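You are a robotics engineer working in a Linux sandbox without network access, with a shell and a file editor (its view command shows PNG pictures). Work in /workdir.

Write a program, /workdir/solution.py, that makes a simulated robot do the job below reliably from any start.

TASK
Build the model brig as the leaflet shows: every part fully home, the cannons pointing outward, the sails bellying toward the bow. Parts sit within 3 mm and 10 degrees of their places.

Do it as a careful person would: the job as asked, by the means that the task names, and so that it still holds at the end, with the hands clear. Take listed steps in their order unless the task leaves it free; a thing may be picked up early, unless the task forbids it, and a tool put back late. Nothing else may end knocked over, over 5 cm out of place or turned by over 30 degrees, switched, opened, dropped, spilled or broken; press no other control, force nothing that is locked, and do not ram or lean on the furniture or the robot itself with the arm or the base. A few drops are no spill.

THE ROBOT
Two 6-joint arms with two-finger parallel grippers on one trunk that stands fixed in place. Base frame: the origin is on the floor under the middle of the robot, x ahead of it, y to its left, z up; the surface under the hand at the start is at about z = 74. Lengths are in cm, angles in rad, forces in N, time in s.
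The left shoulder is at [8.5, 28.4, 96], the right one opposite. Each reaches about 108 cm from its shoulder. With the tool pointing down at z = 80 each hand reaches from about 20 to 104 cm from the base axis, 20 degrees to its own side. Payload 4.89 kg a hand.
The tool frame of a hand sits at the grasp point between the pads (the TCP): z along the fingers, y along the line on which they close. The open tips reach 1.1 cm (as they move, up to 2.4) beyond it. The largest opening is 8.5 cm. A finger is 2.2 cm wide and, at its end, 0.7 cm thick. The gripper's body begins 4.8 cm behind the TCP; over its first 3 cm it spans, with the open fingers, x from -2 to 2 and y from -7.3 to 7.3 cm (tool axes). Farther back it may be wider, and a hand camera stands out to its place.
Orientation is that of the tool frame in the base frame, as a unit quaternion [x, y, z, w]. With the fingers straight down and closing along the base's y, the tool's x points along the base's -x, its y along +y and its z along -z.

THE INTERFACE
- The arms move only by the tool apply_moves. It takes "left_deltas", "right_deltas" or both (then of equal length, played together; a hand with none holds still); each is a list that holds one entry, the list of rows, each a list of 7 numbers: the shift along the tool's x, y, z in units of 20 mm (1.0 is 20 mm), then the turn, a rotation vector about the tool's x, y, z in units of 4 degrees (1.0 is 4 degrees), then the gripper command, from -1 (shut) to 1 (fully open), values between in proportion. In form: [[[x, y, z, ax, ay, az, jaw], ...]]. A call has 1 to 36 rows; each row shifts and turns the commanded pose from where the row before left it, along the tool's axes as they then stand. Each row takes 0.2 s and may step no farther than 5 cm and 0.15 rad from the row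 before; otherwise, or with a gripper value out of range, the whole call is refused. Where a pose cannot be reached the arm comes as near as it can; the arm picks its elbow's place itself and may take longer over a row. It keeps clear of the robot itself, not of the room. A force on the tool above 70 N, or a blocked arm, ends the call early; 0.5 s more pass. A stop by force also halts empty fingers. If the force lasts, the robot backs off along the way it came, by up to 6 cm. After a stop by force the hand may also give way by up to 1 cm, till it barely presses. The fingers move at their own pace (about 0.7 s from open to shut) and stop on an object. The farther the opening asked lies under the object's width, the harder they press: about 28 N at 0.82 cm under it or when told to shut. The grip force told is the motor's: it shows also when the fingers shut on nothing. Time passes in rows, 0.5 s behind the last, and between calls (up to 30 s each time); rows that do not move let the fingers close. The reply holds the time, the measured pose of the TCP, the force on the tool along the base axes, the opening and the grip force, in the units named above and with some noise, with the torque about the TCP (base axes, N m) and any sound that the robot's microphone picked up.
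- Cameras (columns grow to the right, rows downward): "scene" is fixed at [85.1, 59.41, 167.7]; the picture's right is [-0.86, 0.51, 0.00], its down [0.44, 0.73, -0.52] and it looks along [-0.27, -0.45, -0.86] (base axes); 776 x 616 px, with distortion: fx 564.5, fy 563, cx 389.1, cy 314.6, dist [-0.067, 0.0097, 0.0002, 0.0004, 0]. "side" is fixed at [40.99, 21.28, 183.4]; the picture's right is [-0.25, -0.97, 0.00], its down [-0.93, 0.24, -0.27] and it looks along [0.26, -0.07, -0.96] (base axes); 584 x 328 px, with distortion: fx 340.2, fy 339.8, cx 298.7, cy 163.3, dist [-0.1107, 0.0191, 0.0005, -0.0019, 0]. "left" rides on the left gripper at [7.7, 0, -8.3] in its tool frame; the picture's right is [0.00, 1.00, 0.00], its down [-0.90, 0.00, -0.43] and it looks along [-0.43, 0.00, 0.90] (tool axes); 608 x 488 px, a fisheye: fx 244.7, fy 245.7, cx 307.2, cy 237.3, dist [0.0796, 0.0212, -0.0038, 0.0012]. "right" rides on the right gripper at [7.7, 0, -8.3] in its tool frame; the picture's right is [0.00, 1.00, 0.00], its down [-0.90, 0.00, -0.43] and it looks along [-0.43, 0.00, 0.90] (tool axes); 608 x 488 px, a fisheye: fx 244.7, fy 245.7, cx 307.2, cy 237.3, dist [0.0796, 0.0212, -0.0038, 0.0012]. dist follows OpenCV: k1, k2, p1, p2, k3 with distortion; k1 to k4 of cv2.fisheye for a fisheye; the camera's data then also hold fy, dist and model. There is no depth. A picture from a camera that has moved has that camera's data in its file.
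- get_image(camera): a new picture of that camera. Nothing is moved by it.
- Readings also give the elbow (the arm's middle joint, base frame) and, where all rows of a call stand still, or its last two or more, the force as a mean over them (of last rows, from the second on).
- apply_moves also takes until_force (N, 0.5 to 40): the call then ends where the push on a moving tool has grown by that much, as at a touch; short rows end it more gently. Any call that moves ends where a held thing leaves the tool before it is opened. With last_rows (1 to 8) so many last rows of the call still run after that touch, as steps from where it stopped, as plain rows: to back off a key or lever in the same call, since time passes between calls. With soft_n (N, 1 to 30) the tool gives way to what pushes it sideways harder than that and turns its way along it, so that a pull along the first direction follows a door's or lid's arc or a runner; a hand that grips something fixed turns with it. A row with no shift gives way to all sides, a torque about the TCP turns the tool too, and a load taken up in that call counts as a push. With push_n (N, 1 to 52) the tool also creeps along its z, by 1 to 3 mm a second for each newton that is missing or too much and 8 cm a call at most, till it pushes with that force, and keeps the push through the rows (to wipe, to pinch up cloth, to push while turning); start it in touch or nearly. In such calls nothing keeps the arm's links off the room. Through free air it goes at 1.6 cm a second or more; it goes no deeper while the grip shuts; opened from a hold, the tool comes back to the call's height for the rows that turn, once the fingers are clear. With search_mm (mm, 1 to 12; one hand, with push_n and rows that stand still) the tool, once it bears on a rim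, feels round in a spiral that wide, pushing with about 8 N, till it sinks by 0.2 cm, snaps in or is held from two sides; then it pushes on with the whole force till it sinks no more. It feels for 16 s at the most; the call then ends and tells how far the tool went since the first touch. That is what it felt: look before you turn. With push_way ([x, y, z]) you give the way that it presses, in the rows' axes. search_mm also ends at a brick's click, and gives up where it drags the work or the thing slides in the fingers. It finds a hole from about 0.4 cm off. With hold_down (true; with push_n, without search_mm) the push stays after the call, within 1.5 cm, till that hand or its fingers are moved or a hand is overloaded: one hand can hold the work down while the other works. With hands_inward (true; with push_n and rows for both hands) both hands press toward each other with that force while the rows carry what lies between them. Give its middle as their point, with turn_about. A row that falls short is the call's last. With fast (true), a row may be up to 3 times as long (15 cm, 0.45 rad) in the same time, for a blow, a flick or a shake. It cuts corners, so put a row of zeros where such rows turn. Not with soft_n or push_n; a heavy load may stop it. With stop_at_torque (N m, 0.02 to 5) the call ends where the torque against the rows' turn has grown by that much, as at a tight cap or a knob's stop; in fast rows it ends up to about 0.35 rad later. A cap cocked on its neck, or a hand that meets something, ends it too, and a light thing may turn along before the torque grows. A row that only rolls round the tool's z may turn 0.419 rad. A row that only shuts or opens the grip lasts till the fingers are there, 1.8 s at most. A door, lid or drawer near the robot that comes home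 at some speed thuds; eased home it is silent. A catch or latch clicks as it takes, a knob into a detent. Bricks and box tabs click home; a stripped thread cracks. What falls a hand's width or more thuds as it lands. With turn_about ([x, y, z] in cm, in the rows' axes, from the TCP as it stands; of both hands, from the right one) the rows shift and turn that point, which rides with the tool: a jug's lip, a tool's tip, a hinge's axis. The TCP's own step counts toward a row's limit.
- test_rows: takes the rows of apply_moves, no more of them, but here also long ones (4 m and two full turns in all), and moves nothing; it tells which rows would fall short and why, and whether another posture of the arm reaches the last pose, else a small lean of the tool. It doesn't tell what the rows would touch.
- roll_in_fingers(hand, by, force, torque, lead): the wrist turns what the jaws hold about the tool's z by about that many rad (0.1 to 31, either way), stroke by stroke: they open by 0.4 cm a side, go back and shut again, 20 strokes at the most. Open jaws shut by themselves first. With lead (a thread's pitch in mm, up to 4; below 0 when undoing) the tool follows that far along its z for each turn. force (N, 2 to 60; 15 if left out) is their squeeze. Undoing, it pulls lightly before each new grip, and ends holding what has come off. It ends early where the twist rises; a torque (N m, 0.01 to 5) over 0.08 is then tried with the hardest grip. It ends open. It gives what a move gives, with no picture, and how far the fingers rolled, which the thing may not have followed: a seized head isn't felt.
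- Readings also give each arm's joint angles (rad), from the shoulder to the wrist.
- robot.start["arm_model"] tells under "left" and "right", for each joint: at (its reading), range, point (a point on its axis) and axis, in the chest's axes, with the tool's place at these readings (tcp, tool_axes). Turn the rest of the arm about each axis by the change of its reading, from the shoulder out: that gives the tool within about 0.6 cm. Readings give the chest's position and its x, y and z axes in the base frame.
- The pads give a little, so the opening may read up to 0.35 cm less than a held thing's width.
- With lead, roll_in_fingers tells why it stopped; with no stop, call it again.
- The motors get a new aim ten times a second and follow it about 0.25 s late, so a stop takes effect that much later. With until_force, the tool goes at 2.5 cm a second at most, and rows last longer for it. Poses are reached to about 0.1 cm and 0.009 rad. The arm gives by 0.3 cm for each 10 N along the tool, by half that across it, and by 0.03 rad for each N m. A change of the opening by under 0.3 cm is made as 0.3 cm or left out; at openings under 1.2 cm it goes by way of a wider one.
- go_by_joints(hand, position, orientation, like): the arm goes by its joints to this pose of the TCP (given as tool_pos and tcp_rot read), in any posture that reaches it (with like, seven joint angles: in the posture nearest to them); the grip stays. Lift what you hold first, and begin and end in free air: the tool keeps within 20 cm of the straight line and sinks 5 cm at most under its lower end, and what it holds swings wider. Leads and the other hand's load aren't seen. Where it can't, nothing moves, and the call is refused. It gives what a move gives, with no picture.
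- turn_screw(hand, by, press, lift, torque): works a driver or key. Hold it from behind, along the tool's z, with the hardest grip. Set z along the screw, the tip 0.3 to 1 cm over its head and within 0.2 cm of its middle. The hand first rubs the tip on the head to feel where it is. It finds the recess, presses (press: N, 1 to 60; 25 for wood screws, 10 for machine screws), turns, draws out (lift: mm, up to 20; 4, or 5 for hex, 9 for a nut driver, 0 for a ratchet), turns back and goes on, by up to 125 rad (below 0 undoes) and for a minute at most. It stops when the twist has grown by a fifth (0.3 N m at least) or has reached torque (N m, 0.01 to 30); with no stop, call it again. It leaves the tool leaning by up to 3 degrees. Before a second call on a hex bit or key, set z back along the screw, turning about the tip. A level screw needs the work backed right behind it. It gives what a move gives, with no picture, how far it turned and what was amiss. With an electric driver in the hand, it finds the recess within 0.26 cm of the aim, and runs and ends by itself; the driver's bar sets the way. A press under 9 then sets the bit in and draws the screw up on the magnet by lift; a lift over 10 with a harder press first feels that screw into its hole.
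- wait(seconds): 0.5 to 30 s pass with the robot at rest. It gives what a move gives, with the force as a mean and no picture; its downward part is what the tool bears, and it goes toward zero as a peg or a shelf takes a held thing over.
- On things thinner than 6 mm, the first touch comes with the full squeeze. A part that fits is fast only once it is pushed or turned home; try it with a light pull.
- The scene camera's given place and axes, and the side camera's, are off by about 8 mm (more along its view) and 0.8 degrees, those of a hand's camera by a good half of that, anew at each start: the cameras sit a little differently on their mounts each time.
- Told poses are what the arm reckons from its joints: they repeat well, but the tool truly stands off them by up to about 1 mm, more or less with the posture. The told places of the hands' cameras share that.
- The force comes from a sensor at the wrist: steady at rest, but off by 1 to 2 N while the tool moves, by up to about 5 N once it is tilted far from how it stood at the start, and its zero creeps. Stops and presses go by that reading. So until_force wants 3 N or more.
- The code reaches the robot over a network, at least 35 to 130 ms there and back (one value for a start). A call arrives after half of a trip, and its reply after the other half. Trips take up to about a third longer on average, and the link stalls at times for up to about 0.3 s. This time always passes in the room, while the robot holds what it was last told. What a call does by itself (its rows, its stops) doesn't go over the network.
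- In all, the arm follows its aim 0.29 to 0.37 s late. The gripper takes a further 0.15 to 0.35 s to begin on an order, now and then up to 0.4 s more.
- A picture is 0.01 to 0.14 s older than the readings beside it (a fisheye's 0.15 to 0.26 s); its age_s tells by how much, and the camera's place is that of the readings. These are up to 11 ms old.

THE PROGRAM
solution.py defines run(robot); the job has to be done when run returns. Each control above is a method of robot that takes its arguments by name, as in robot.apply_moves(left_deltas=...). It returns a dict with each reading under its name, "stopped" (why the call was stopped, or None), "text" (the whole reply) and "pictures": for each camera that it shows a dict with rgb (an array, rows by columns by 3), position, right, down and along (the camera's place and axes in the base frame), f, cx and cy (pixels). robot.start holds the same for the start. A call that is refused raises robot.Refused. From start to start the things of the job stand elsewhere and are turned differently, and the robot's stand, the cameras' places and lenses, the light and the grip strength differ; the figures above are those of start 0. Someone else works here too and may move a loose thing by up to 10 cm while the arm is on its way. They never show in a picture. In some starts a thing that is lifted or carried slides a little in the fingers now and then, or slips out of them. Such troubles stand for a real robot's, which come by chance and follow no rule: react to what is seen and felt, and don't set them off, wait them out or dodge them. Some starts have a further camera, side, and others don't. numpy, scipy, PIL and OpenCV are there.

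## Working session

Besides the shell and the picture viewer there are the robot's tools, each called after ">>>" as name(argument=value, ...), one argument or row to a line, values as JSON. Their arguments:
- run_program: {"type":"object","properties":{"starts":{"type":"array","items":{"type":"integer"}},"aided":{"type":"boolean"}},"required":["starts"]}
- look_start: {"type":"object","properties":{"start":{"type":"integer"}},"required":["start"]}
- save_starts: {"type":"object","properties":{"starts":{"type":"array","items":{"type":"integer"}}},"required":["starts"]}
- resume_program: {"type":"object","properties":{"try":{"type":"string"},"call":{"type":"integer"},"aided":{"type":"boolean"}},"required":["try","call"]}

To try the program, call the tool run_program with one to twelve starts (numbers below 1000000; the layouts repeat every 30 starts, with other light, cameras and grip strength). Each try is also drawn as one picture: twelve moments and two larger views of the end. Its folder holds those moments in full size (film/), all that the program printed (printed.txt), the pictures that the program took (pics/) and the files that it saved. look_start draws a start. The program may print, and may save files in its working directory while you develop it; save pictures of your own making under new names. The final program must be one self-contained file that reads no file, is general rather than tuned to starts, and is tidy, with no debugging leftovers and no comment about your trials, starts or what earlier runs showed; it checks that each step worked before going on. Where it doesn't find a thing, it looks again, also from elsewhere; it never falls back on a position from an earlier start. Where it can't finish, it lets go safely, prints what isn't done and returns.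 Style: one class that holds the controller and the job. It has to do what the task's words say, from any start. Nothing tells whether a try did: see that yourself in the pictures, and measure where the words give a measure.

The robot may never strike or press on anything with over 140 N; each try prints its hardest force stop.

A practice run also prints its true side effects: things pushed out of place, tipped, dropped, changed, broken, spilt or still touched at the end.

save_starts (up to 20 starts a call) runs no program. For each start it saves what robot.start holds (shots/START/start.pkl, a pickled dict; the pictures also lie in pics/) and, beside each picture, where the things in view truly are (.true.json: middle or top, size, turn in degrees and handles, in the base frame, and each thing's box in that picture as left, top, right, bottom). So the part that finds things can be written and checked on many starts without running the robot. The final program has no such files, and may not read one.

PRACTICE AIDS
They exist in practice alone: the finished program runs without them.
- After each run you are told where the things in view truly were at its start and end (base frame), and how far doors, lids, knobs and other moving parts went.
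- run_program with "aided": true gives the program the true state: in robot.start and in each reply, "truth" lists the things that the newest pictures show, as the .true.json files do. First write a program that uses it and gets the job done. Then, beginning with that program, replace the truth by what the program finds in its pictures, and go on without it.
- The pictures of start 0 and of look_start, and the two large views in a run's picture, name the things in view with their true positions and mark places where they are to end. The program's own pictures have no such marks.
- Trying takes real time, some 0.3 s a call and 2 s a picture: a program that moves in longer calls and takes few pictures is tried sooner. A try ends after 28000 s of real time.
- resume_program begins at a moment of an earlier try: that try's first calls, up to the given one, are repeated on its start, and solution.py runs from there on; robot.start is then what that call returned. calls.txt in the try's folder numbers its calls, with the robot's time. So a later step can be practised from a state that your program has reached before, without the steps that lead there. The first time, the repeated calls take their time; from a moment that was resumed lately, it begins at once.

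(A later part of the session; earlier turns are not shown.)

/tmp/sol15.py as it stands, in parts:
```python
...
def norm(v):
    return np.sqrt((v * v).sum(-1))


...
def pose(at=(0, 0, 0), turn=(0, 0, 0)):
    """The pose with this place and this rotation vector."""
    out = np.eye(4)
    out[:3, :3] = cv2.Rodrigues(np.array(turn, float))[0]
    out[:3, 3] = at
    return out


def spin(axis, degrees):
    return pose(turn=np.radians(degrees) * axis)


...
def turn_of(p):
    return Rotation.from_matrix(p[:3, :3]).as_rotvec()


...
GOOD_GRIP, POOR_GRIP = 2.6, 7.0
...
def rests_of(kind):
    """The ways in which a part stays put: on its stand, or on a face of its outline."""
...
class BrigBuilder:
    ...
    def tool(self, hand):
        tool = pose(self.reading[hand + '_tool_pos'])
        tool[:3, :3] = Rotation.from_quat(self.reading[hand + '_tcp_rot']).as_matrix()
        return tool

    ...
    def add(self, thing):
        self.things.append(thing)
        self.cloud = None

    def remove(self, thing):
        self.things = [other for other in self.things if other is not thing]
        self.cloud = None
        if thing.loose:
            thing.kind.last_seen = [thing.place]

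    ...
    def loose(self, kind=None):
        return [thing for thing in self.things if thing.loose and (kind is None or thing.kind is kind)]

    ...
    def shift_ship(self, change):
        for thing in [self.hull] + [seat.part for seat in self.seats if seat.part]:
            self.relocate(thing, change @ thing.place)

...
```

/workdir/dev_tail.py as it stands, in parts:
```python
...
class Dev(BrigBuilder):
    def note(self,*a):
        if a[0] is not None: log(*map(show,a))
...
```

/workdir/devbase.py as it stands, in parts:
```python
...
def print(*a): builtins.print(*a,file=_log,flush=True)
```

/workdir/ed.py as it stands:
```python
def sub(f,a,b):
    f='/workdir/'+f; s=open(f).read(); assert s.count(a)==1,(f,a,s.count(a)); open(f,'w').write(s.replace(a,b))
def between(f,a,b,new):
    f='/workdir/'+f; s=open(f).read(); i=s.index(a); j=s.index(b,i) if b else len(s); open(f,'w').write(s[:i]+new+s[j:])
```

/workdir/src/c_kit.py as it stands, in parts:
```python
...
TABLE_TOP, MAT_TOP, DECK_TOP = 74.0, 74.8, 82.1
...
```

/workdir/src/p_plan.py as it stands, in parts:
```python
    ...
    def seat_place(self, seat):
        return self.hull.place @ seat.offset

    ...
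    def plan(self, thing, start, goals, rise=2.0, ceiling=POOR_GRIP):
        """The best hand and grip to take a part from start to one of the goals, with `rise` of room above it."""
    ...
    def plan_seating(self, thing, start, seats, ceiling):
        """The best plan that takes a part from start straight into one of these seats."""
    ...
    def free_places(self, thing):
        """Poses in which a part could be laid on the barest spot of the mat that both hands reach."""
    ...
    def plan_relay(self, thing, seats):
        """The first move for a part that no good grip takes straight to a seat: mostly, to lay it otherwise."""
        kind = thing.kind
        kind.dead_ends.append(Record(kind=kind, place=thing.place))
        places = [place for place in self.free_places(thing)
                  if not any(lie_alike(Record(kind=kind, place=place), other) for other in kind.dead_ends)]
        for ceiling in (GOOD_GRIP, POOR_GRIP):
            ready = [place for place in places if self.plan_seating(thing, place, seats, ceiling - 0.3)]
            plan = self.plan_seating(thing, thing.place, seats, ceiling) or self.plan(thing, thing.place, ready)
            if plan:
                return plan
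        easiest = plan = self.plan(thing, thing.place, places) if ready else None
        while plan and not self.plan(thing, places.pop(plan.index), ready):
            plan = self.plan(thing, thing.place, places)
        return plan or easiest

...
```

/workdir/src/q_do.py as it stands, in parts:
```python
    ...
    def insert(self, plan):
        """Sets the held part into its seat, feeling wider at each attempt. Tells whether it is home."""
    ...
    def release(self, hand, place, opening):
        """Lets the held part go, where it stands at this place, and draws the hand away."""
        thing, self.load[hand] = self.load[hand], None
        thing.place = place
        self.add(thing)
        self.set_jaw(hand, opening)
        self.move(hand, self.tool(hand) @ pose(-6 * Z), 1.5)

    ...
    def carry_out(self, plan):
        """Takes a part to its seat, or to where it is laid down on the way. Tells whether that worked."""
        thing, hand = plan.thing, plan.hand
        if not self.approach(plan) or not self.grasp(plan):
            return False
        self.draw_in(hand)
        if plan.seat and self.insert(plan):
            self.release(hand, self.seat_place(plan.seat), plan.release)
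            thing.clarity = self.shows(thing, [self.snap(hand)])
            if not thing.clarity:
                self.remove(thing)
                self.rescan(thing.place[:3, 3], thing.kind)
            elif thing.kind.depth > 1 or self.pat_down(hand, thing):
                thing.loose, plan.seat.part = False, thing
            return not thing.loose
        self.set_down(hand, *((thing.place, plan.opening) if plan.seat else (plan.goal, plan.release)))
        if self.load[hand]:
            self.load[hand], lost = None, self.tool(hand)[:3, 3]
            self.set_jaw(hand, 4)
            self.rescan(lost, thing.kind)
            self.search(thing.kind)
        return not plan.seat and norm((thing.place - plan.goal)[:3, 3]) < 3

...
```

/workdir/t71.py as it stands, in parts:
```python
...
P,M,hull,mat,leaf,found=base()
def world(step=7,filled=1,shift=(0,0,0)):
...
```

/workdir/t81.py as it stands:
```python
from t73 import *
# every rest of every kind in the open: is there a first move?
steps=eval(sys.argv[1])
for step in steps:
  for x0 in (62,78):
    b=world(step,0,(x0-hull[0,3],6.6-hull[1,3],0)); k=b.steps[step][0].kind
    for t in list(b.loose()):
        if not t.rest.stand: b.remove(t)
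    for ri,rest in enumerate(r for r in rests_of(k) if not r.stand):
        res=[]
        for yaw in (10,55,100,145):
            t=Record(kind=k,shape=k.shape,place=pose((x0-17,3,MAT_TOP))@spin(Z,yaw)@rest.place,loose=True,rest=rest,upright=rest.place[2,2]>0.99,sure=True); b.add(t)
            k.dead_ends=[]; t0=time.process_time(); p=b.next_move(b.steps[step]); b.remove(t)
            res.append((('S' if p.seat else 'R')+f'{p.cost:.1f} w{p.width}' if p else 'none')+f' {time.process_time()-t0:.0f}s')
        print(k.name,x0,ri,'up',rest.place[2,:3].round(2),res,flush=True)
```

```bash
cd /workdir; for s in 1071 1072 1073 1074; do echo "#### $s"; grep -E "=====|FLIP|FAILED|REFIND|RESCAN|NO ROUTE|GONE|PUSH" runs/043_start$s/log.txt | cut -c1-150; done
```

```text
#### 1071
FLIP DONE
===== cannon SEAT [51.54 24.97 74.8 ] [ 0.  -0.  91.4] left cost 0.601 w 1.6 3.2 2.5 tool [0.   0.   3.15] [127.3 127.3   0. ] cpu 21.632
===== cannon SEAT [50.23 20.96 74.79] [  -0.    -0.  -117.8] left cost 0.615 w 1.6 3.2 2.5 tool [0.   0.   3.15] [ 127.3 -127.3    0. ] cpu 24.686
===== cannon SEAT [44.17 26.3  74.8 ] [0.  0.  3.7] left cost 0.63 w 1.6 3.2 2.5 tool [0.   0.   3.15] [ 127.3 -127.3    0. ] cpu 27.659
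===== cannon SEAT [61.62 59.93 74.03] [ -0.   -0.  177.5] left cost 0.793 w 1.6 3.2 2.5 tool [ 0.   -0.25  3.15] [127.3 127.3   0. ] cpu 31.808
FLIP boat [51.53 11.5  74.81] [ 0.   0.  95.8] up 1.00 sc 34 sh 0.73 sure
===== boat RELAY [51.53 11.5  74.81] [ 0.   0.  95.8] left cost 0.107 w 2.2 3.8 3.1 tool [0.   0.   3.73] [  0. 180.   0.] cpu 36.767
FLIP boat [50.58 14.05 74.84] [-0.1 -0.1 89.7] up 1.00 sc 34 sh 0.78 sure
===== boat RELAY [50.58 14.05 74.84] [-0.1 -0.1 89.7] left cost 0.09 w 2.2 3.8 3.1 tool [0.   0.   3.73] [180.   0.   0.] cpu 41.338
FLIP boat [50.62 14.08 74.84] [-0.1 -0.1 89.5] up 1.00 sc 34 sh 0.77 sure
===== boat RELAY [50.62 14.08 74.84] [-0.1 -0.1 89.5] left cost 0.075 w 2.2 3.8 3.1 tool [0.   0.   3.73] [180.   0.   0.] cpu 45.632
FLIP boat [50.6  14.04 74.83] [ -0.1  -0.1 135.1] up 1.00 sc 35 sh 0.75 sure
===== boat RELAY [50.6  14.04 74.83] [ -0.1  -0.1 135.1] left cost 0.074 w 2.2 3.8 3.1 tool [0.   0.   3.73] [180.   0.   0.] cpu 49.853
FLIP boat [50.56 13.97 74.85] [-0.1 -0.1 90.3] up 1.00 sc 33 sh 0.79 sure
===== boat RELAY [50.56 13.97 74.85] [-0.1 -0.1 90.3] left cost 0.099 w 2.2 3.8 3.1 tool [0.   0.   3.73] [  0. 180.   0.] cpu 53.969
FLIP DONE
===== boat SEAT [50.52 14.04 74.86] [-0.  -0.  45.1] left cost 0.103 w 2.2 3.8 3.1 tool [0.   0.   3.73] [  0. 180.   0.] cpu 57.378
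RESCAN
FAILED boat
===== boat RELAY [53.95 24.63 75.6 ] [ -13.6 -109.4  129.1] left cost 4.354 w 5.9 6.7 6.8 tool [ 0.   -1.01  3.2 ] [-110.4  110.4   29.6] cpu 71.298
===== boat SEAT [50.48 14.04 74.84] [-0.  -0.   0.6] left cost 0.087 w 2.2 3.8 3.1 tool [0.   0.   3.73] [  0. 180.   0.] cpu 75.494
FLIP deck house [44.06  2.96 74.81] [  0.1  -0.1 112.4] up 1.00 sc 88 sh 0.67 sure
===== deck house RELAY [44.06  2.96 74.81] [  0.1  -0.1 112.4] right cost 1.617 w 4.2 5.8 5.1 tool [-0.9   0.    3.12] [155.9   0.   90. ] cpu 91.133
FLIP deck house [50.52 14.34 77.03] [ 66.3  66.1 -71.2] up 0.07 sc 92 sh 0.66 sure
===== deck house RELAY [50.52 14.34 77.03] [ 66.3  66.1 -71.2] left cost 2.206 w 4.2 5.8 5.1 tool [-0.95  0.    0.96] [ 46.6   0.  173.9] cpu 101.929
FLIP deck house [50.52 12.59 78.51] [108.7 143.    0.5] up -1.00 sc 91 sh 0.60 sure
FLIP DONE
===== deck house RELAY [50.52 12.59 78.51] [108.7 143.    0.5] left cost 2.755 w 4.2 5.8 5.1 tool [-1.52  0.    1.08] [ 68.9   0.  166.3] cpu 113.195
===== deck house SEAT [50.51 14.43 77.07] [ 66.3  66.2 -71. ] left cost 1.765 w 4.2 5.8 5.1 tool [-0.52  0.    3.5 ] [  0. 150.   0.] cpu 122.615
FLIP DONE
FLIP DONE
FLIP DONE
FLIP DONE
FLIP DONE
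FLIP DONE
FLIP DONE
FLIP DONE
FLIP DONE
FLIP DONE
FLIP DONE
FLIP DONE
FLIP DONE
FLIP DONE
FLIP DONE
#### 1072
FLIP DONE
===== cannon SEAT [61.18  3.99 74.81] [-0.  -0.  40.7] left cost 0.669 w 1.6 3.2 2.5 tool [0.   0.   3.15] [127.3 127.3   0. ] cpu 18.569
===== cannon SEAT [65.06 19.8  74.81] [ -0.    0.  126.6] left cost 0.71 w 1.6 3.2 2.5 tool [0.   0.   3.15] [127.3 127.3   0. ] cpu 22.5
===== cannon SEAT [64.86 14.2  74.8 ] [  0.    0.  164.2] left cost 0.752 w 1.6 3.2 2.5 tool [0.   0.   3.15] [ 127.3 -127.3    0. ] cpu 25.741
===== cannon RELAY [70.51 12.88 74.81] [  -0.    -0.  -170.1] left cost 2.794 w 4.1 5.7 5.0 tool [0.   0.7  3.64] [180.   0.   0.] cpu 31.737
===== cannon SEAT [65.44 14.62 74.83] [  0.    0.  134.8] left cost 0.92 w 1.6 3.2 2.5 tool [0.   0.   3.15] [ 127.3 -127.3    0. ] cpu 34.812
FLIP boat [66.5   1.52 74.77] [ 0.   0.  95.6] up 1.00 sc 28 sh 0.77 sure
===== boat RELAY [66.5   1.52 74.77] [ 0.   0.  95.6] left cost 0.126 w 2.2 3.8 3.1 tool [0.   0.   3.73] [180.   0.   0.] cpu 38.725
FLIP boat [65.54 20.61 74.84] [-0.1 -0.1 90.1] up 1.00 sc 38 sh 0.82 sure
===== boat RELAY [65.54 20.61 74.84] [-0.1 -0.1 90.1] left cost 0.106 w 2.2 3.8 3.1 tool [0.   0.   3.73] [  0. 180.   0.] cpu 42.714
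FLIP boat [65.53 20.6  74.83] [ -0.   -0.  135.4] up 1.00 sc 35 sh 0.78 sure
===== boat RELAY [65.53 20.6  74.83] [ -0.   -0.  135.4] left cost 0.09 w 2.2 3.8 3.1 tool [0.   0.   3.73] [180.   0.   0.] cpu 46.895
FLIP boat [65.58 20.52 74.82] [-0. -0. 45.] up 1.00 sc 38 sh 0.77 sure
===== boat RELAY [65.58 20.52 74.82] [-0. -0. 45.] left cost 0.09 w 2.2 3.8 3.1 tool [0.   0.   3.73] [  0. 180.   0.] cpu 50.921
FLIP boat [65.49 20.59 74.82] [ -0.1  -0.  135.2] up 1.00 sc 35 sh 0.80 sure
===== boat RELAY [65.49 20.59 74.82] [ -0.1  -0.  135.2] left cost 0.116 w 2.2 3.8 3.1 tool [0.   0.   3.73] [180.   0.   0.] cpu 55.161
FLIP DONE
===== boat SEAT [65.49 20.53 74.83] [-0.  -0.  44.9] left cost 0.199 w 2.2 3.8 3.1 tool [0.   0.   3.73] [  0. 180.   0.] cpu 58.537
FLIP deck house [59.73 -9.08 74.81] [ 0.1 -0.  14. ] up 1.00 sc 88 sh 0.75 sure
===== deck house RELAY [59.73 -9.08 74.81] [ 0.1 -0.  14. ] left cost 1.653 w 4.2 5.8 5.1 tool [-0.9   0.    3.12] [155.9   0.   90. ] cpu 74.027
FLIP deck house [66.68 21.82 77.08] [  96.6   40.1 -103.6] up 0.07 sc 83 sh 0.67 sure
===== deck house RELAY [66.68 21.82 77.08] [  96.6   40.1 -103.6] left cost 3.039 w 4.2 5.8 5.1 tool [-0.91  0.    1.5 ] [ 0. 60.  0.] cpu 85.013
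FLIP deck house [65.48 20.6  78.47] [154.7  90.9   0.7] up -1.00 sc 84 sh 0.66 sure
FLIP DONE
===== deck house RELAY [65.48 20.6  78.47] [154.7  90.9   0.7] left cost 2.515 w 4.2 5.8 5.1 tool [-1.51  0.    1.44] [ 0. 60.  0.] cpu 95.176
===== deck house SEAT [65.51 18.8  77.05] [-66.1  66.2  71. ] left cost 1.981 w 4.2 5.8 5.1 tool [-0.74  0.    3.34] [  0. 135.   0.] cpu 105.389
FLIP DONE
FLIP DONE
FLIP DONE
FLIP DONE
FLIP DONE
FLIP DONE
FLIP DONE
FLIP DONE
FLIP DONE
FLIP DONE
FLIP DONE
FLIP DONE
FLIP DONE
FLIP DONE
FLIP DONE
#### 1073
FLIP DONE
===== cannon SEAT [51.48 -0.46 74.81] [-0. -0. 99.] right cost 0.619 w 1.6 3.2 2.5 tool [0.   0.   3.15] [127.3 127.3   0. ] cpu 27.053
===== cannon SEAT [50.62  4.13 74.82] [  0.   -0.  -59.6] right cost 0.625 w 1.6 3.2 2.5 tool [0.   0.   3.15] [ 127.3 -127.3    0. ] cpu 30.089
===== cannon SEAT [43.21 17.53 74.81] [  0.   -0.  128.2] left cost 0.631 w 1.6 3.2 2.5 tool [0.   0.   3.15] [127.3 127.3   0. ] cpu 33.04
===== cannon SEAT [44.03 10.71 74.82] [  0.   -0.  116.4] left cost 0.675 w 1.6 3.2 2.5 tool [0.   0.   3.15] [ 127.3 -127.3    0. ] cpu 36.086
FLIP boat [53.69 -8.04 74.8 ] [ 0.   0.  89.6] up 1.00 sc 30 sh 0.78 sure
===== boat RELAY [53.69 -8.04 74.8 ] [ 0.   0.  89.6] left cost 0.455 w 2.2 3.0 3.1 tool [0.39 0.   3.37] [178.5   0.  -23.5] cpu 40.56
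FLIP boat [50.49 10.68 74.82] [-0.1 -0.1 89.9] up 1.00 sc 36 sh 0.80 sure
===== boat RELAY [50.49 10.68 74.82] [-0.1 -0.1 89.9] right cost 0.096 w 2.2 3.8 3.1 tool [0.   0.   3.73] [  0. 180.   0.] cpu 45.014
FLIP boat [50.52 10.68 74.81] [-0.  -0.  44.7] up 1.00 sc 37 sh 0.74 sure
===== boat RELAY [50.52 10.68 74.81] [-0.  -0.  44.7] left cost 0.073 w 2.2 3.8 3.1 tool [0.   0.   3.73] [  0. 180.   0.] cpu 49.383
GONE ['boat [50.52 10.68 74.81] [-0.  -0.  44.7] up 1.00 sc 37 sh 0.74 sure']
RESCAN
FAILED boat
FLIP boat [58.62 16.06 74.81] [ 0.   0.  48.4] up 1.00 sc 34 sh 0.70 sure
===== boat RELAY [58.62 16.06 74.81] [ 0.   0.  48.4] left cost 2.764 w 5.9 7.5 6.8 tool [0.   0.   3.28] [127.3 127.3   0. ] cpu 52.111
FLIP boat [50.48 10.62 74.82] [-0.  -0.  45.5] up 1.00 sc 39 sh 0.72 sure
===== boat RELAY [50.48 10.62 74.82] [-0.  -0.  45.5] left cost 0.105 w 2.2 3.8 3.1 tool [0.   0.   3.73] [  0. 180.   0.] cpu 56.497
FLIP DONE
===== boat SEAT [50.41 10.56 74.83] [-0.  -0.  44.9] right cost 0.108 w 2.2 3.8 3.1 tool [0.   0.   3.73] [  0. 180.   0.] cpu 59.706
FLIP deck house [ 47.1  -17.46  74.76] [  0.    0.  173.4] up 1.00 sc 96 sh 0.65 sure
===== deck house RELAY [ 47.1  -17.46  74.76] [  0.    0.  173.4] right cost 2.06 w 5.0 6.6 5.9 tool [ 0.   -0.79  3.06] [-90.7 -90.7 -52.4] cpu 68.87
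FLIP deck house [51.7  11.9  76.73] [-41.8 -97.9 101.9] up 0.04 sc 82 sh 0.58 sure
===== deck house RELAY [51.7  11.9  76.73] [-41.8 -97.9 101.9] left cost 3.371 w 5.0 6.6 5.9 tool [ 0.   -0.8   1.56] [-46.7  46.7  80.9] cpu 79.781
FLIP deck house [50.44 10.58 78.48] [-174.4   44.4   -0.7] up -1.00 sc 88 sh 0.55 sure
FLIP DONE
===== deck house RELAY [50.44 10.58 78.48] [-174.4   44.4   -0.7] right cost 2.731 w 4.2 5.8 5.1 tool [-1.52  0.    1.08] [ 0. 45.  0.] cpu 90.62
===== deck house SEAT [50.48  8.88 77.05] [-65.8  66.7  70.3] left cost 1.952 w 4.2 5.8 5.1 tool [-0.74  0.    3.34] [  0. 135.   0.] cpu 100.688
FLIP DONE
FLIP DONE
FLIP DONE
FLIP DONE
FLIP DONE
FLIP DONE
FLIP DONE
FLIP DONE
FLIP DONE
FLIP DONE
FLIP DONE
FLIP DONE
FLIP DONE
FLIP DONE
FLIP DONE
#### 1074
FLIP DONE
===== cannon SEAT [55.02 -9.15 74.8 ] [  -0.    -0.  -139.2] left cost 0.64 w 1.6 3.2 2.5 tool [0.   0.   3.15] [ 127.3 -127.3    0. ] cpu 20.128
===== cannon SEAT [76.79 50.02 74.02] [  0.    0.  111.5] left cost 0.827 w 1.6 3.2 2.5 tool [0.  0.  3.4] [127.3 127.3   0. ] cpu 24.546
===== cannon SEAT [56.33 14.36 74.79] [ -0.    0.  135.6] left cost 2.086 w 1.6 3.2 2.5 tool [0.   1.21 3.39] [110.4 110.4 -29.6] cpu 28.509
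===== cannon RELAY [55.34  2.15 74.81] [   0.    -0.  -173.1] left cost 2.806 w 4.1 5.7 5.0 tool [0.   0.7  3.64] [  0. 180.   0.] cpu 34.901
===== cannon SEAT [50.55 14.55 74.84] [-0.  -0.   0.2] left cost 0.666 w 1.6 3.2 2.5 tool [0.   0.   3.15] [ 127.3 -127.3    0. ] cpu 37.785
FLIP boat [51.52  1.47 74.81] [ 0.   0.  95.9] up 1.00 sc 35 sh 0.77 sure
===== boat RELAY [51.52  1.47 74.81] [ 0.   0.  95.9] right cost 0.085 w 2.2 3.8 3.1 tool [0.   0.   3.73] [  0. 180.   0.] cpu 41.83
FLIP boat [50.51  2.66 74.83] [-0. -0. 45.] up 1.00 sc 39 sh 0.77 sure
===== boat RELAY [50.51  2.66 74.83] [-0. -0. 45.] left cost 0.113 w 2.2 3.8 3.1 tool [0.   0.   3.73] [  0. 180.   0.] cpu 46.292
FLIP boat [50.44  2.49 74.83] [-0.  -0.  44.9] up 1.00 sc 40 sh 0.74 sure
===== boat RELAY [50.44  2.49 74.83] [-0.  -0.  44.9] right cost 0.066 w 2.2 3.8 3.1 tool [0.   0.   3.73] [  0. 180.   0.] cpu 50.733
FLIP boat [50.57  2.64 74.8 ] [-0.  -0.  45.3] up 1.00 sc 39 sh 0.76 sure
===== boat RELAY [50.57  2.64 74.8 ] [-0.  -0.  45.3] right cost 0.067 w 2.2 3.8 3.1 tool [0.   0.   3.73] [  0. 180.   0.] cpu 54.98
FLIP boat [50.6  2.6 74.8] [-0.1 -0.  45. ] up 1.00 sc 39 sh 0.76 sure
===== boat RELAY [50.6  2.6 74.8] [-0.1 -0.  45. ] left cost 0.113 w 2.2 3.8 3.1 tool [0.   0.   3.73] [  0. 180.   0.] cpu 59.282
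FLIP DONE
===== boat SEAT [50.51  2.48 74.82] [-0.  -0.  45.1] right cost 0.118 w 2.2 3.8 3.1 tool [0.   0.   3.73] [  0. 180.   0.] cpu 62.71
FLIP deck house [ 43.83 -15.63  74.77] [-0.1 -0.1 94.3] up 1.00 sc 98 sh 0.67 sure
===== deck house RELAY [ 43.83 -15.63  74.77] [-0.1 -0.1 94.3] right cost 1.858 w 4.2 5.8 5.1 tool [-0.74  0.    3.34] [166.3   0.   68.9] cpu 78.215
FLIP deck house [50.56  4.17 77.  ] [ 67.3  65.6 -72.3] up 0.07 sc 93 sh 0.66 sure
===== deck house RELAY [50.56  4.17 77.  ] [ 67.3  65.6 -72.3] left cost 2.213 w 4.2 5.8 5.1 tool [-0.95  0.    0.96] [ 46.6   0.  173.9] cpu 88.834
FLIP deck house [50.49  2.46 78.5 ] [-143.1  108.6   -1.3] up -1.00 sc 98 sh 0.60 sure
FLIP DONE
===== deck house RELAY [50.49  2.46 78.5 ] [-143.1  108.6   -1.3] left cost 2.482 w 4.2 5.8 5.1 tool [-1.51  0.    1.44] [ 0. 60.  0.] cpu 100.152
===== deck house SEAT [50.56  4.21 77.04] [ 66.1  66.2 -71. ] right cost 1.976 w 4.2 5.8 5.1 tool [-0.74  0.    3.34] [166.3   0.   68.9] cpu 110.265
FLIP DONE
FLIP DONE
FLIP DONE
FLIP DONE
FLIP DONE
FLIP DONE
FLIP DONE
FLIP DONE
FLIP DONE
FLIP DONE
FLIP DONE
FLIP DONE
FLIP DONE
FLIP DONE
FLIP DONE
```

```bash
cd /workdir; awk '/===== deck house SEAT/{f=1} f' runs/043_start1073/log.txt | grep -v "FLIP DONE" | cut -c1-230 | head -60; for s in 1071 1072 1074; do echo "## $s"; awk '/===== deck house SEAT/{f=1} f' runs/043_start$s/log.txt | grep -E "touch|searched|pushed|proud|search_mm" | cut -c1-200; done
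```

```text
===== deck house SEAT [50.48  8.88 77.05] [-65.8  66.7  70.3] left cost 1.952 w 4.2 5.8 5.1 tool [-0.74  0.    3.34] [  0. 135.   0.] cpu 100.688
  [332] t=688 r 20  [ 37.95 -61.97 106.  ] F [0.2, 0.3, 0.7] w 5.07 
  [333] t=691 l 14  [50.56 16.1  82.51] F [-0.3, 1.9, -0.4] w 5.88 
  [334] picture 88 left
approach 0.503 [-0.02  0.02 -0.01] [ 0.1  0.1 -0. ]
  [335] t=695 l 13 {'until_force': 8} [50.49 12.22 78.03] F [0.2, 2.4, 0.4] w 5.88 
  [336] t=697 l 1  [50.5  12.23 78.04] F [0.0, 2.2, 3.5] w 4.21 
  [337] t=698 l 5  [50.46 12.22 79.98] F [-0.5, 2.1, -1.2] w 4.21 
  [338] t=700 l 3  [52.01 12.21 80.04] F [-0.9, 1.4, -0.6] w 4.21 
  [339] t=707 l 33  [65.09  8.99 87.  ] F [-0.7, 2.1, -0.2] w 4.21 
  [340] picture 89 left
load [-1  2  0] 0.38 [1 0 0] 0.37 [0 1 0] 0.37
refit_load 0 shift [-0.07  0.01  0.32] turn [-0.   -4.04  0.37]
rims 86 0.79 [-0.02 -0.    0.   -0.    0.    0.  ]
  [341] t=712 l 3  [65.03  9.08 86.3 ] F [-0.6, 1.8, 0.0] w 4.21 
  [342] t=713 l 6  [64.85  9.01 86.14] F [-0.8, 1.8, -0.3] w 4.21 
  [343] t=715 l 6  [65.    9.09 86.22] F [0.1, 2.4, -0.9] w 4.21 
  [344] t=718 l 13 {'until_force': 6} [64.98  9.08 85.69] F [-1.6, 1.7, -0.9] w 4.21 stopped in row 8 (left hand): the force on the tool changed by as much as was asked; the commanded pose now lies on the row's line, as far along 
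touch 0.398
  [345] t=735 l 2 {'push_n': 12, 'search_mm': 3} [64.22  9.11 85.19] F [12.7, -2.9, 7.0] w 4.21 
searched -0.052
  [346] t=736 l 2 {'push_n': 15} [64.26  9.13 85.17] F [11.6, -2.6, 14.0] w 4.21 
  [347] t=738 l 2 {'push_n': 2} [64.06  9.16 85.16] F [8.2, 0.9, 2.4] w 4.21 
  [348] picture 90 left
load [0 0 0] 0.53 [0 0 1] 0.41 [ 1 -1  0] 0.41
refit_load 0 shift [-0.    0.01 -0.04] turn [ 0.37  0.46 -0.46]
pushed 15 -0.083
  [349] t=741 l 1  [64.06  9.16 85.16] F [0.4, 2.0, -0.6] w 5.12 
  [350] t=742 l 6  [63.8  13.12 89.52] F [-0.2, 1.4, -0.3] w 5.12 
  [351] picture 91 left
shows deck house 0.511 0.435 0.0
  [352] t=744 l 1  [63.79 13.11 89.52] F [-0.2, 1.2, 0.1] w 0.0 
  [353] t=748 l 12  [64.97  8.3  88.98] F [0.1, -1.1, 0.7] w 0.0 
  [354] t=751 l 17 {'until_force': 8} [65.    8.29 87.81] F [0.0, -1.2, 1.4] w 0.0 stopped in row 16 (left hand): the force on the tool changed by as much as was asked; the commanded pose now lies on the row's line, as far along a
proud deck house 0.052
  [355] t=753 l 3  [64.93  8.33 91.76] F [0.1, -1.0, -0.5] w 0.0 
  [356] t=757 l 19  [ 37.96  61.93 105.99] F [0.2, -1.1, -0.4] w 0.0 
cpu 105.518
## 1071
touch 0.175
pushed 15 0.141
pushed 30 0.017
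proud deck house 0.088
## 1072
touch -0.062
pushed 15 0.003
proud deck house 0.075
## 1074
touch 0.047
pushed 15 0.018
proud deck house 0.03
```

```bash
cd /workdir; cat src/n_survey.py; grep -h -B1 -A1 "search_mm" runs/04[01]_*/log.txt | cut -c1-110 | head -80
```

```text
    # ---- finding things

    def find_ship(self, ahead):
        """Finds the hull, and from its deck how each hand's camera sits. Gives the pictures taken."""
        self.mount = dict.fromkeys(HANDS, np.eye(4))
        views = [self.look('right', np.array([ahead, y, DECK_TOP]), 35, 0) for y in (-8, 18)]
        place, match = find_hull(list(filter(None, views)))
        self.note('hull', match, place)
        if match < 0.55:
            return []
        self.hull.place, views, places = place, [], []
        with self.keeping_high():
            for hand in HANDS[::-1]:
                own = []
                for x, *stance in ((0, 27, 0, 0), (4, 21, -80, 0), (-8, 22, -30, 25), (-4, 21, 80, 0), (6, 22, 30, 25)):
                    own += filter(None, [self.look(hand, carry(place, x * X), *stance)])
                if len(own) < 3:
                    return []
                fitted, self.mount[hand], share = calibrate(own, find_hull(own, place)[0])
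                self.note('calibrated', share)
                if share < 0.5:
                    return []
                views, places = views + own, places + [fitted]
        apart = inverse(places[0]) @ places[1]
        self.hull.place = places[0] @ pose(apart[:3, 3] / 2, turn_of(apart) / 2)
        self.add(self.hull)
        return views

    @contextlib.contextmanager
    def keeping_high(self, kind=None):
        """Keeps the hands above whatever may stand about the hull unseen, and above a part of this kind on its deck."""
        height = np.clip(kind.shape.corners[:, 2].max() if kind else 0, 5, None)
        guard = fixture(make_shape([(box(100, 40, -8, 5, 0, -5), 'mat'), (box(40, 10, 4, height + 0.1), 'mat')], 2),
                        self.hull.place)
        for hand in HANDS:
            if self.tool(hand)[2, 3] < DECK_TOP + height + 5:
                self.go(hand, self.raised(hand, self.tool(hand), DECK_TOP + height + 6))
        self.add(guard)
        try:
            yield
        finally:
            self.remove(guard)

    def sweep(self, spread=1.0, yaw=0, kind=None):
        """Pictures from all over the mat, or spread wider."""
        spots = {'left': [(-8, 0), (-8, 19), (-8, 38), (10, 38), (10, 19)],
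                 'right': [(10, 0), (10, -19), (10, -38), (-8, -38), (-8, -19)]}
        with self.keeping_high(kind):
            views = [self.look(hand, carry(self.mat, np.array([x, y, 0]) * spread), 26, yaw)
                     for hand in HANDS for x, y in spots[hand]]
        return list(filter(None, views))

    def survey(self):
        """Finds the hull, the mat, the leaflet and the parts. Tells whether the hull was found."""
        views = self.find_ship(62) or self.find_ship(74) or self.find_ship(50)
        if views:
            self.mat = find_mat(views, self.hull.place)
            views += self.sweep()
            self.mat = find_mat(views, self.hull.place)
            place, match = find_leaflet(views, self.mat)
            if match > 0.6:
                self.add(fixture(make_shape(leaflet_pieces(), 1.2), place))
            self.discover(views, bench_ground(self.mat, self.mat[:3, 3], MAT_HALF + 13))
        return bool(views)

    def loose(self, kind=None):
        return [thing for thing in self.things if thing.loose and (kind is None or thing.kind is kind)]

    def missing(self):
        """The kinds of the parts that are neither in their seats nor known to lie anywhere."""
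        kinds = []
        for seats in self.steps:
            count = sum(seat.part is None for seat in seats) - len(self.loose(seats[0].kind))
            kinds += [seats[0].kind] * count
        return kinds

    def lacks(self, kind):
        return any(other is kind for other in self.missing())

    def discover(self, views, ground, kind=None):
        """Looks on some ground for the missing parts; one of this kind may also lie anyhow. Gives those found."""
        found = find_parts(self.missing(), views, ground, self.solids()) if views and self.missing() else []
        rival = min((thing for thing in found if thing.kind is kind), key=lambda thing: thing.share, default=None)
        if len(views) > 1 and self.lacks(kind) and not (rival and rival.sure and rival.share > 0.5):
            plain = [(thing.rest.shape, thing.place) for thing in found if thing is not rival]
            stray = find_stray(kind, views, ground, self.solids() + plain)
            self.note('stray', *[t and f'{t.score:.0f}/{t.share:.2f}' for t in (stray, rival)])
            if stray and not (rival and stray.merit < (1.5 if lie_alike(stray, rival) else 1.25) * rival.merit):
                found = [thing for thing in found if thing is not rival] + [stray]
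        for thing in found:
            self.add(thing)
            stand = thing.rest.stand
            if stand and not any(shape is stand.shape and norm(place[:2, 3] - thing.place[:2, 3]) < 1.5
                                 for shape, place in self.solids()):
                self.add(fixture(stand.shape, thing.place @ stand.place))
        return found

    def forget_gone(self, views):
        """Forgets the loose parts whose places these pictures show to be bare. Gives those parts."""
        gone = []
        for thing in self.loose():
            centre = carry(thing.place, thing.rest.centre)
            near = [view for view in views if norm(view.pose[:3, 3] - centre) < 35 and sees(view, centre[None])[0]]
            if near:
                others = self.solids(thing)
                charts = [make_chart(view, bench_ground(self.mat, centre, 0), others) for view in near]
                score = rate(thing.rest, thing.place[None], charts, trust(charts, np.float32([centre]), 4))[0]
                if score < -1.5 and fit_part(thing, near, others)[1] < 0.42:
                    self.remove(thing)
                    gone.append(thing)
        return gone

    def pictures(self, point, stances, past=()):
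        """Pictures about a point from these stances (offset, distance, yaw, tilt), by the nearer hand if it can."""
        for hand in sorted(HANDS, key=lambda hand: norm(self.tool(hand)[:3, 3] - point)):
            views = list(filter(None, [self.look(hand, point + offset, *stance, past) for offset, *stance in stances]))
            if len(views) > 1:
                break
        return views

    def look_round(self, point, away, tilt, past=()):
        """Pictures of a spot from three sides."""
        return self.pictures(point, [(0, away, yaw, tilt) for yaw in (-55, 0, 55)], past)

    def examine(self, thing):
        """Looks closely at a part whose lie is in doubt, and finds it anew."""
        centre = carry(thing.place, thing.rest.centre)
        views = self.look_round(centre, 12 + 1.5 * thing.shape.radius, 33, self.solids(thing))
        self.remove(thing)
        found = self.discover(views, bench_ground(self.mat, centre, 7), thing.kind)
        for other in found:
            other.sure = True
        if not any(other.kind is thing.kind for other in found):
            self.rescan(centre, thing.kind)

    def rescan(self, point, kind):
        """Looks afresh at everything about a spot, where a part of this kind may have got to."""
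        point = np.array([*point[:2], MAT_TOP])
        stances = [((-4, -4, 0), 26, 25, 15), ((9, -8, 0), 26, 60, 0),
                   ((9, 8, 0), 26, -60, 0), ((-4, 4, 0), 26, -25, 15)]
        with self.keeping_high(kind):
            views = self.pictures(point, stances)
        self.forget_gone(views)
        self.discover(views, bench_ground(self.mat, point, 17), kind)

    def search(self, kind):
        """Looks for a part of this kind all over the bench, ever wider, and closely along the ship."""
        for spread, yaw in ((1.0, 0), (1.3, 45), (0.8, -45)):
            if self.lacks(kind):
                views = self.sweep(spread, yaw, kind)
                self.forget_gone(views)
                for thing in self.loose():
                    if spread > 1 and (not thing.sure or kind.alike and thing.kind.alike):
                        self.remove(thing)
                self.discover(views, bench_ground(self.mat, self.mat[:3, 3], MAT_HALF + 20))
            for x in (-9, 9, 28, -28):
                if self.lacks(kind):
                    self.rescan(carry(self.hull.place, spread * x * X), kind)

    def shift_ship(self, change):
        for thing in [self.hull] + [seat.part for seat in self.seats if seat.part]:
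            self.relocate(thing, change @ thing.place)

    def sight_deck(self, view, at, others):
        """Corrects the ship's pose by the pockets' rims about a point. Tells whether they were there."""
        stiffness, moved = springs((0.2, 0.2, 0.01), (0.02, 0.02, 0.5)), np.zeros(6)
        for reach in (6, 3, 2, 1.5):
            hull = nudged(self.hull.place, moved[:3], moved[3:], at)
            rims, gain, miss, clear = measure_rims(view, hull, reach, others)
            weights = 1 / (1 + (norm(rims - at) / 7) ** 2)
            moved += solve_robustly(np.c_[gain, np.cross(rims - at, gain)], miss, clear * weights, stiffness, moved,
                                    0.3 * reach)
        share = (weights * clear * (abs(miss) < 1)).sum() / (weights.sum() + 3)
        self.note('rims', len(rims), share, moved)
        if share > 0.25:
            self.shift_ship(nudged(np.eye(4), moved[:3], moved[3:], at))
        return share > 0.25

    def refind_ship(self, hand):
        """Finds the ship anew, as far as it is built, when it is not where it was."""
        was = self.hull.place
        views = list(filter(None, [self.look(hand, was[:3, 3], 32, yaw, 10) for yaw in (-40, 40)]))
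        ship = make_shape(hull_pieces() + pieces_on(seat for seat in self.seats if seat.part), 0.8)
        rough, stiffness = find_hull(views, was)[0], springs((1, 1, 0.002), (0.002, 0.002, 3))
        fits = [fit_edges(ship, start, views, stiffness, reaches=(8, 8, 6, 4, 3, 2, 1.5))
                for start in [was] + [nudged(rough, 0.5 * way) for way in (X, -X, Y, -Y)]]
        place, share = max(fits, key=lambda fit: fit[1])
        self.note('ship', *[f'{(p - was)[:2, 3]} {s:.2f}' for p, s in fits])
        if share > 0.25:
            self.shift_ship(place @ inverse(was))

touch 0.514
  [60] t=120 r 2 {'push_n': 12, 'search_mm': 3} [62.19 -9.02 84.76] F [0.7, 0.0, -0.2] w 1.58 stopped in row 2
searched 0.074
--
touch 0.247
  [95] t=197 r 2 {'push_n': 12, 'search_mm': 3} [62.6  -0.59 84.84] F [1.2, -0.2, 0.3] w 1.58 stopped in row 2
searched 0.262
--
touch 0.983
  [164] t=339 r 2 {'push_n': 12, 'search_mm': 3} [67.8  -0.44 85.17] F [0.1, -0.6, 1.7] w 1.58 stopped in row 
searched 0.387
--
touch 0.984
  [175] t=358 r 2 {'push_n': 12, 'search_mm': 5} [67.84 -0.54 85.16] F [0.2, 0.5, 1.9] w 1.58 stopped in row 2
searched 0.369
--
touch 0.483
  [199] t=406 r 2 {'push_n': 12, 'search_mm': 3} [64.94 -4.83 85.25] F [1.1, 1.2, 0.2] w 2.2 stopped in row 2 
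searched 0.058
--
touch 0.527
  [353] t=709 l 2 {'push_n': 12, 'search_mm': 3} [65.02 13.32 85.56] F [-0.8, 0.4, -0.3] w 1.8 stopped in row 
searched 0.09
--
touch 1.808
  [376] t=753 r 2 {'push_n': 12, 'search_mm': 3} [ 65.08 -13.49  91.64] F [-0.5, 0.2, 1.3] w 0.79 stopped in r
searched -0.161
--
touch 1.782
  [393] t=788 r 2 {'push_n': 12, 'search_mm': 3} [65.09  3.29 91.57] F [-0.4, -0.3, 1.4] w 0.79 stopped in row
searched -0.188
--
touch 0.451
  [143] t=287 r 2 {'push_n': 12, 'search_mm': 3} [77.79 -0.59 84.79] F [1.1, 0.6, 0.5] w 1.6 stopped in row 2 
searched 0.017
--
touch 1.876
  [269] t=561 r 2 {'push_n': 12, 'search_mm': 3} [ 74.96 -13.53  91.67] F [-0.4, -0.1, 0.7] w 0.8 stopped in r
searched -0.105
--
touch 1.873
  [289] t=571 r 2 {'push_n': 12, 'search_mm': 3} [70.01 13.15 91.69] F [0.2, 0.2, 2.6] w 0.81 stopped in row 2
searched -0.065
--
touch 0.469
  [313] t=664 l 2 {'push_n': 12, 'search_mm': 3} [69.81 23.42 85.6 ] F [-1.8, -0.7, 0.7] w 4.16 stopped in row
searched 0.032
--
touch 1.782
  [355] t=765 r 2 {'push_n': 12, 'search_mm': 3} [69.98  1.52 91.62] F [-0.7, 3.7, 8.5] w 0.8 
searched -0.156
--
touch 1.83
  [373] t=801 r 2 {'push_n': 12, 'search_mm': 3} [69.43 18.42 91.83] F [0.9, -0.6, 0.5] w 0.8 stopped in row 2
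searched -0.125
--
touch 0.362
  [427] t=932 l 2 {'push_n': 12, 'search_mm': 3} [ 69.77  17.98 100.26] F [0.2, 0.4, 7.9] w 0.61 
searched 0.316
--
touch 0.642
  [137] t=272 l 2 {'push_n': 12, 'search_mm': 3} [57.9  14.47 85.04] F [0.0, 0.6, 0.9] w 1.61 stopped in row 2
searched 0.212
--
touch 1.858
  [236] t=485 r 2 {'push_n': 12, 'search_mm': 3} [59.96  1.4  91.66] F [0.2, 0.2, 8.4] w 0.79 
searched -0.179
--
touch 0.432
  [130] t=262 l 2 {'push_n': 12, 'search_mm': 3} [67.72  6.02 84.77] F [0.8, -0.1, 0.7] w 1.6 stopped in row 2
searched 0.071
--
touch 1.818
  [222] t=471 r 2 {'push_n': 12, 'search_mm': 3} [64.98  1.6  91.63] F [2.0, -2.7, 9.0] w 0.81 
searched -0.13
--
touch 0.491
  [156] t=315 l 2 {'push_n': 12, 'search_mm': 3} [69.97  5.18 85.31] F [0.3, 0.6, 1.1] w 2.2 stopped in row 2 
searched 0.038
--
```

```bash
cd /workdir; python3 - <<'E'
from ed import sub
sub('src/q_do.py',"""        if plan.seat and self.insert(plan):
            self.release(""","""        if plan.seat and self.insert(plan):
            dragged = (self.tool(hand) @ thing.grip - self.seat_place(plan.seat))[:3, 3] * (1, 1, 0)
            if norm(dragged) > 0.5:
                self.shift_ship(pose(dragged))
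            self.note('dragged', norm(dragged))
            self.release(""")
E
cat > t82.py <<'E'
from t73 import *
x0=65; step=1
b=world(step,0,(x0-hull[0,3],6.6-hull[1,3],0)); k=b.steps[step][0].kind
for t in list(b.loose()):
    if not t.rest.stand: b.remove(t)
rest=rests_of(k)[2]
t=Record(kind=k,shape=k.shape,place=pose((x0-15,3,MAT_TOP))@spin(Z,90)@rest.place,loose=True,rest=rest,upright=True,sure=True,pull=np.zeros(3)); b.add(t)
places=b.free_places(t); over=[p for p in places if p[2,2]<-0.5]; side=[p for p in places if abs(p[2,2])<0.5]
f=lambda p: p and f'{p.cost:.1f} w{p.width} {p.opening:.1f} {p.release:.1f} {np.degrees(turn_of(p.tool)).round()} {p.tool[:3,3].round(2)}'
for p in side: print(f(b.plan(t,t.place,[p])),'|',f(b.plan(t,p,over)))
for p in over: print(f(b.plan(t,p,side)))
E
python3 t82.py
```

```text
None | 5.4 w3.6 5.2 4.5 [-35. -35. -85.] [ 0.   -1.74 -0.82]
None | 5.8 w3.6 5.2 4.5 [-47.  47.  81.] [ 0.   -2.14 -0.66]
None | None
None | None
None | 5.4 w3.6 5.2 4.5 [-35. -35. -85.] [ 0.   -1.74 -0.82]
None | 5.4 w3.6 5.2 4.5 [-35.  35.  85.] [ 0.   -1.74 -0.82]
None | 5.4 w3.6 5.2 4.5 [-35. -35. -85.] [ 0.   -1.74 -0.82]
None | 5.8 w3.6 5.2 4.5 [-35. -35. -85.] [ 0.   -2.2  -0.36]
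None
None
5.3 w3.6 5.2 4.5 [-47.  47.  81.] [ 0.   -2.14 -0.66]
5.6 w3.6 5.2 4.5 [-35. -35. -85.] [ 0.   -1.74 -0.82]
5.6 w3.6 5.2 4.5 [-35.  35.  85.] [ 0.   -1.74 -0.82]
5.4 w3.6 5.2 4.5 [-47.  47.  81.] [ 0.   -2.14 -0.66]
5.3 w3.6 5.2 4.5 [-47.  47.  81.] [ 0.   -2.14 -0.66]
None
```

```bash
cd /workdir; cat >> t82.py <<'E'
up=[p for p in places if p[2,2]>0.5]
print('side->up'); 
for p in side: print(f(b.plan(t,p,up)))
print('up->side')
for p in up: print(f(b.plan(t,p,side)))
E
python3 t82.py | tail -18
```

```text
side->up
4.4 w5.9 7.5 6.8 [-110.  110.   30.] [ 0.   -1.01  3.2 ]
4.4 w5.9 7.5 6.8 [-110.  110.   30.] [ 0.   -1.01  3.2 ]
4.5 w5.9 7.5 6.8 [-101. -101.  -42.] [ 0.   -1.12  3.07]
4.4 w5.9 7.5 6.8 [-110.  110.   30.] [ 0.   -1.1   2.86]
4.4 w5.9 7.5 6.8 [-110.  110.   30.] [ 0.   -1.01  3.2 ]
4.6 w5.9 7.5 6.8 [-101.  101.   42.] [ 0.   -1.12  3.07]
None
None
up->side
4.2 w5.9 7.5 6.8 [-91. -91. -52.] [ 0.   -1.37  2.74]
4.5 w5.9 7.5 6.8 [-101. -101.  -42.] [ 0.   -1.12  3.07]
None
5.2 w5.9 7.5 6.8 [-110. -110.  -30.] [ 0.   -1.45  2.66]
4.2 w5.9 7.5 6.8 [-91. -91. -52.] [ 0.   -1.37  2.74]
4.2 w5.9 7.5 6.8 [-91. -91. -52.] [ 0.   -1.37  2.74]
4.5 w5.9 7.5 6.8 [-101.  101.   42.] [ 0.   -1.12  3.07]
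4.5 w5.9 7.5 6.8 [-101. -101.  -42.] [ 0.   -1.12  3.07]
```

```bash
cd /workdir; grep -c "3.6, (0, 0, 0.57)" solution.py; cat > t82.py <<'E'
from t73 import *
x0=65; step=1
b=world(step,0,(x0-hull[0,3],6.6-hull[1,3],0)); k=b.steps[step][0].kind
rest=rests_of(k)[2]
t=Record(kind=k,shape=k.shape,place=pose((50.5,14,MAT_TOP))@spin(Z,45)@rest.place,loose=True,rest=rest,upright=True,sure=True,pull=np.zeros(3)); b.add(t)
places=b.free_places(t); over=[p for p in places if p[2,2]<-0.5]; side=[p for p in places if abs(p[2,2])<0.5]
print(places[0][:3,3],b.mat[:3,3])
f=lambda p: p and f'{p.hand} {p.cost:.1f} w{p.width} {p.opening:.1f} {p.release:.1f} {np.degrees(turn_of(p.tool)).round()} {p.tool[:3,3].round(2)}'
for p in side: print(f(b.plan(t,t.place,[p])),'|',f(b.plan(t,p,over)))
E
python3 t82.py
```

```text
1
[50.5   -1.692 75.694] [60.   4.6 74.8]
None | right 6.0 w3.6 5.2 4.5 [-47.  47.  81.] [ 0.   -2.39 -0.23]
None | None
None | None
None | None
None | left 5.4 w3.6 5.2 4.5 [-35. -35. -85.] [ 0.   -1.74 -0.82]
None | left 5.4 w3.6 5.2 4.5 [-35.  35.  85.] [ 0.   -1.74 -0.82]
None | left 5.8 w3.6 5.2 4.5 [-35. -35. -85.] [ 0.   -2.2  -0.36]
None | left 5.4 w3.6 5.2 4.5 [-35. -35. -85.] [ 0.   -1.74 -0.82]
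```

```bash
cd /workdir; python3 - <<'E'
from ed import sub
sub('src/p_plan.py',"""        for ceiling in (GOOD_GRIP, POOR_GRIP):
            ready = [place for place in places if self.plan_seating(thing, place, seats, ceiling - 0.3)]
""","""        for ceiling in (GOOD_GRIP, POOR_GRIP):
            ready = [place @ variant for place in places if self.plan_seating(thing, place, seats, ceiling - 0.3)
                     for variant in kind.variants]
""")
sub('src/p_plan.py',"""        easiest = plan = self.plan(""","""        places = [place @ variant for place in places for variant in kind.variants]
        easiest = plan = self.plan(""")
E
sed -n '/def plan_relay/,/def plan_clearing/p' src/p_plan.py; grep -n "def lie_alike" -A8 src/*.py; sed -i 's/for x0 in (62,78)/for x0 in (62,)/' t81.py; timeout 570 python3 t81.py "[1,2,3]" > sA.txt & timeout 570 python3 t81.py "[4,6]" > sB.txt; wait; cat sA.txt sB.txt
```

```text
    def plan_relay(self, thing, seats):
        """The first move for a part that no good grip takes straight to a seat: mostly, to lay it otherwise."""
        kind = thing.kind
        kind.dead_ends.append(Record(kind=kind, place=thing.place))
        places = [place for place in self.free_places(thing)
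                  if not any(lie_alike(Record(kind=kind, place=place), other) for other in kind.dead_ends)]
        for ceiling in (GOOD_GRIP, POOR_GRIP):
            ready = [place @ variant for place in places if self.plan_seating(thing, place, seats, ceiling - 0.3)
                     for variant in kind.variants]
            plan = self.plan_seating(thing, thing.place, seats, ceiling) or self.plan(thing, thing.place, ready)
            if plan:
                return plan
        places = [place @ variant for place in places for variant in kind.variants]
        easiest = plan = self.plan(thing, thing.place, places) if ready else None
        while plan and not self.plan(thing, places.pop(plan.index), ready):
            plan = self.plan(thing, thing.place, places)
        return plan or easiest

    def plan_clearing(self, thing):
src/h_parts.py:231:def lie_alike(one, other):
src/h_parts.py-232-    """Whether two finds are of one kind and lie much the same way."""
src/h_parts.py-233-    turn = min(angle_between(one.place @ variant, other.place) for variant in one.kind.variants)
src/h_parts.py-234-    return one.kind is other.kind and turn < 20 and norm(one.place[:3, 3] - other.place[:3, 3]) < 2.5
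src/h_parts.py-235-
src/h_parts.py-236-
src/h_parts.py-237-def look_alikes(guess):
src/h_parts.py-238-    """What a sail on its post may be mistaken for: one of either size, with its middle or an end at the same spot."""
src/h_parts.py-239-    return [Record(rest=rests_of(kind)[-1], place=guess.place @ pose(shift * Y), on_edge=False, upright=False)
boat 62 0 up [ 0.   -0.99  0.12] ['R4.4 w5.9 1s', 'R4.4 w5.9 1s', 'R4.5 w5.9 1s', 'R4.4 w5.9 1s']
boat 62 1 up [-0. -0. -1.] ['R5.6 w3.6 16s', 'R5.3 w3.6 16s', 'R5.3 w3.6 16s', 'R5.6 w3.6 16s']
boat 62 2 up [0. 0. 1.] ['S0.1 w2.2 0s', 'S0.1 w2.2 0s', 'S0.1 w2.2 0s', 'S0.1 w2.2 0s']
deck house 62 0 up [0. 0. 1.] ['S0.4 w4.2 0s', 'S0.4 w4.2 0s', 'S0.4 w4.2 0s', 'S0.3 w4.2 0s']
deck house 62 1 up [-0. -0. -1.] ['R2.4 w4.2 2s', 'R2.6 w4.2 2s', 'R2.5 w4.2 2s', 'R2.4 w4.2 2s']
deck house 62 2 up [ 0.   -1.    0.03] ['S2.3 w5.0 0s', 'S2.4 w5.0 0s', 'S2.4 w5.0 0s', 'S2.2 w5.0 0s']
deck house 62 3 up [-1.    0.    0.07] ['R0.2 w4.2 3s', 'S2.0 w4.2 0s', 'S1.8 w4.2 0s', 'S2.0 w4.2 0s']
helm 62 0 up [-1.  0.  0.] ['R2.8 w2.9 10s', 'R5.0 w2.9 3s', 'R4.7 w2.9 3s', 'R4.8 w2.9 3s']
helm 62 1 up [ 0.   -1.    0.08] ['S2.2 w1.8 0s', 'S2.5 w1.8 0s', 'S2.4 w1.8 1s', 'S2.1 w1.8 0s']
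helm 62 2 up [-0.61 -0.78 -0.18] ['R3.8 w4.0 3s', 'R3.8 w4.0 3s', 'R3.8 w4.0 3s', 'R3.8 w4.0 3s']
helm 62 3 up [ 0.61 -0.78 -0.18] ['R3.8 w4.0 3s', 'R3.8 w4.0 3s', 'R3.8 w4.0 3s', 'R3.8 w4.0 3s']
helm 62 4 up [0. 0. 1.] ['S0.4 w1.8 0s', 'S0.3 w1.8 0s', 'S0.4 w1.8 0s', 'S0.3 w1.8 0s']
mast 62 0 up [-1.    0.   -0.02] ['S4.2 w1.2 2s', 'S4.2 w1.2 2s', 'S2.6 w0.8 0s', 'S2.7 w0.8 1s']
topmast 62 0 up [ 0.98 -0.11 -0.15] ['S2.6 w0.6 0s', 'R3.8 w1.6 2s', 'R3.8 w1.6 2s', 'R1.7 w0.92 6s']
topmast 62 1 up [-0.92 -0.38 -0.13] ['R1.9 w0.92 6s', 'R4.4 w1.6 2s', 'R4.4 w1.6 2s', 'R2.9 w0.6 2s']
topmast 62 2 up [-0.79  0.6  -0.12] ['R1.8 w0.92 7s', 'R1.8 w0.92 7s', 'R1.8 w0.92 7s', 'R4.0 w0.92 2s']
topmast 62 3 up [0. 0. 1.] ['S0.1 w0.6 0s', 'S0.1 w0.6 0s', 'S0.1 w0.6 0s', 'S0.1 w0.6 0s']
```

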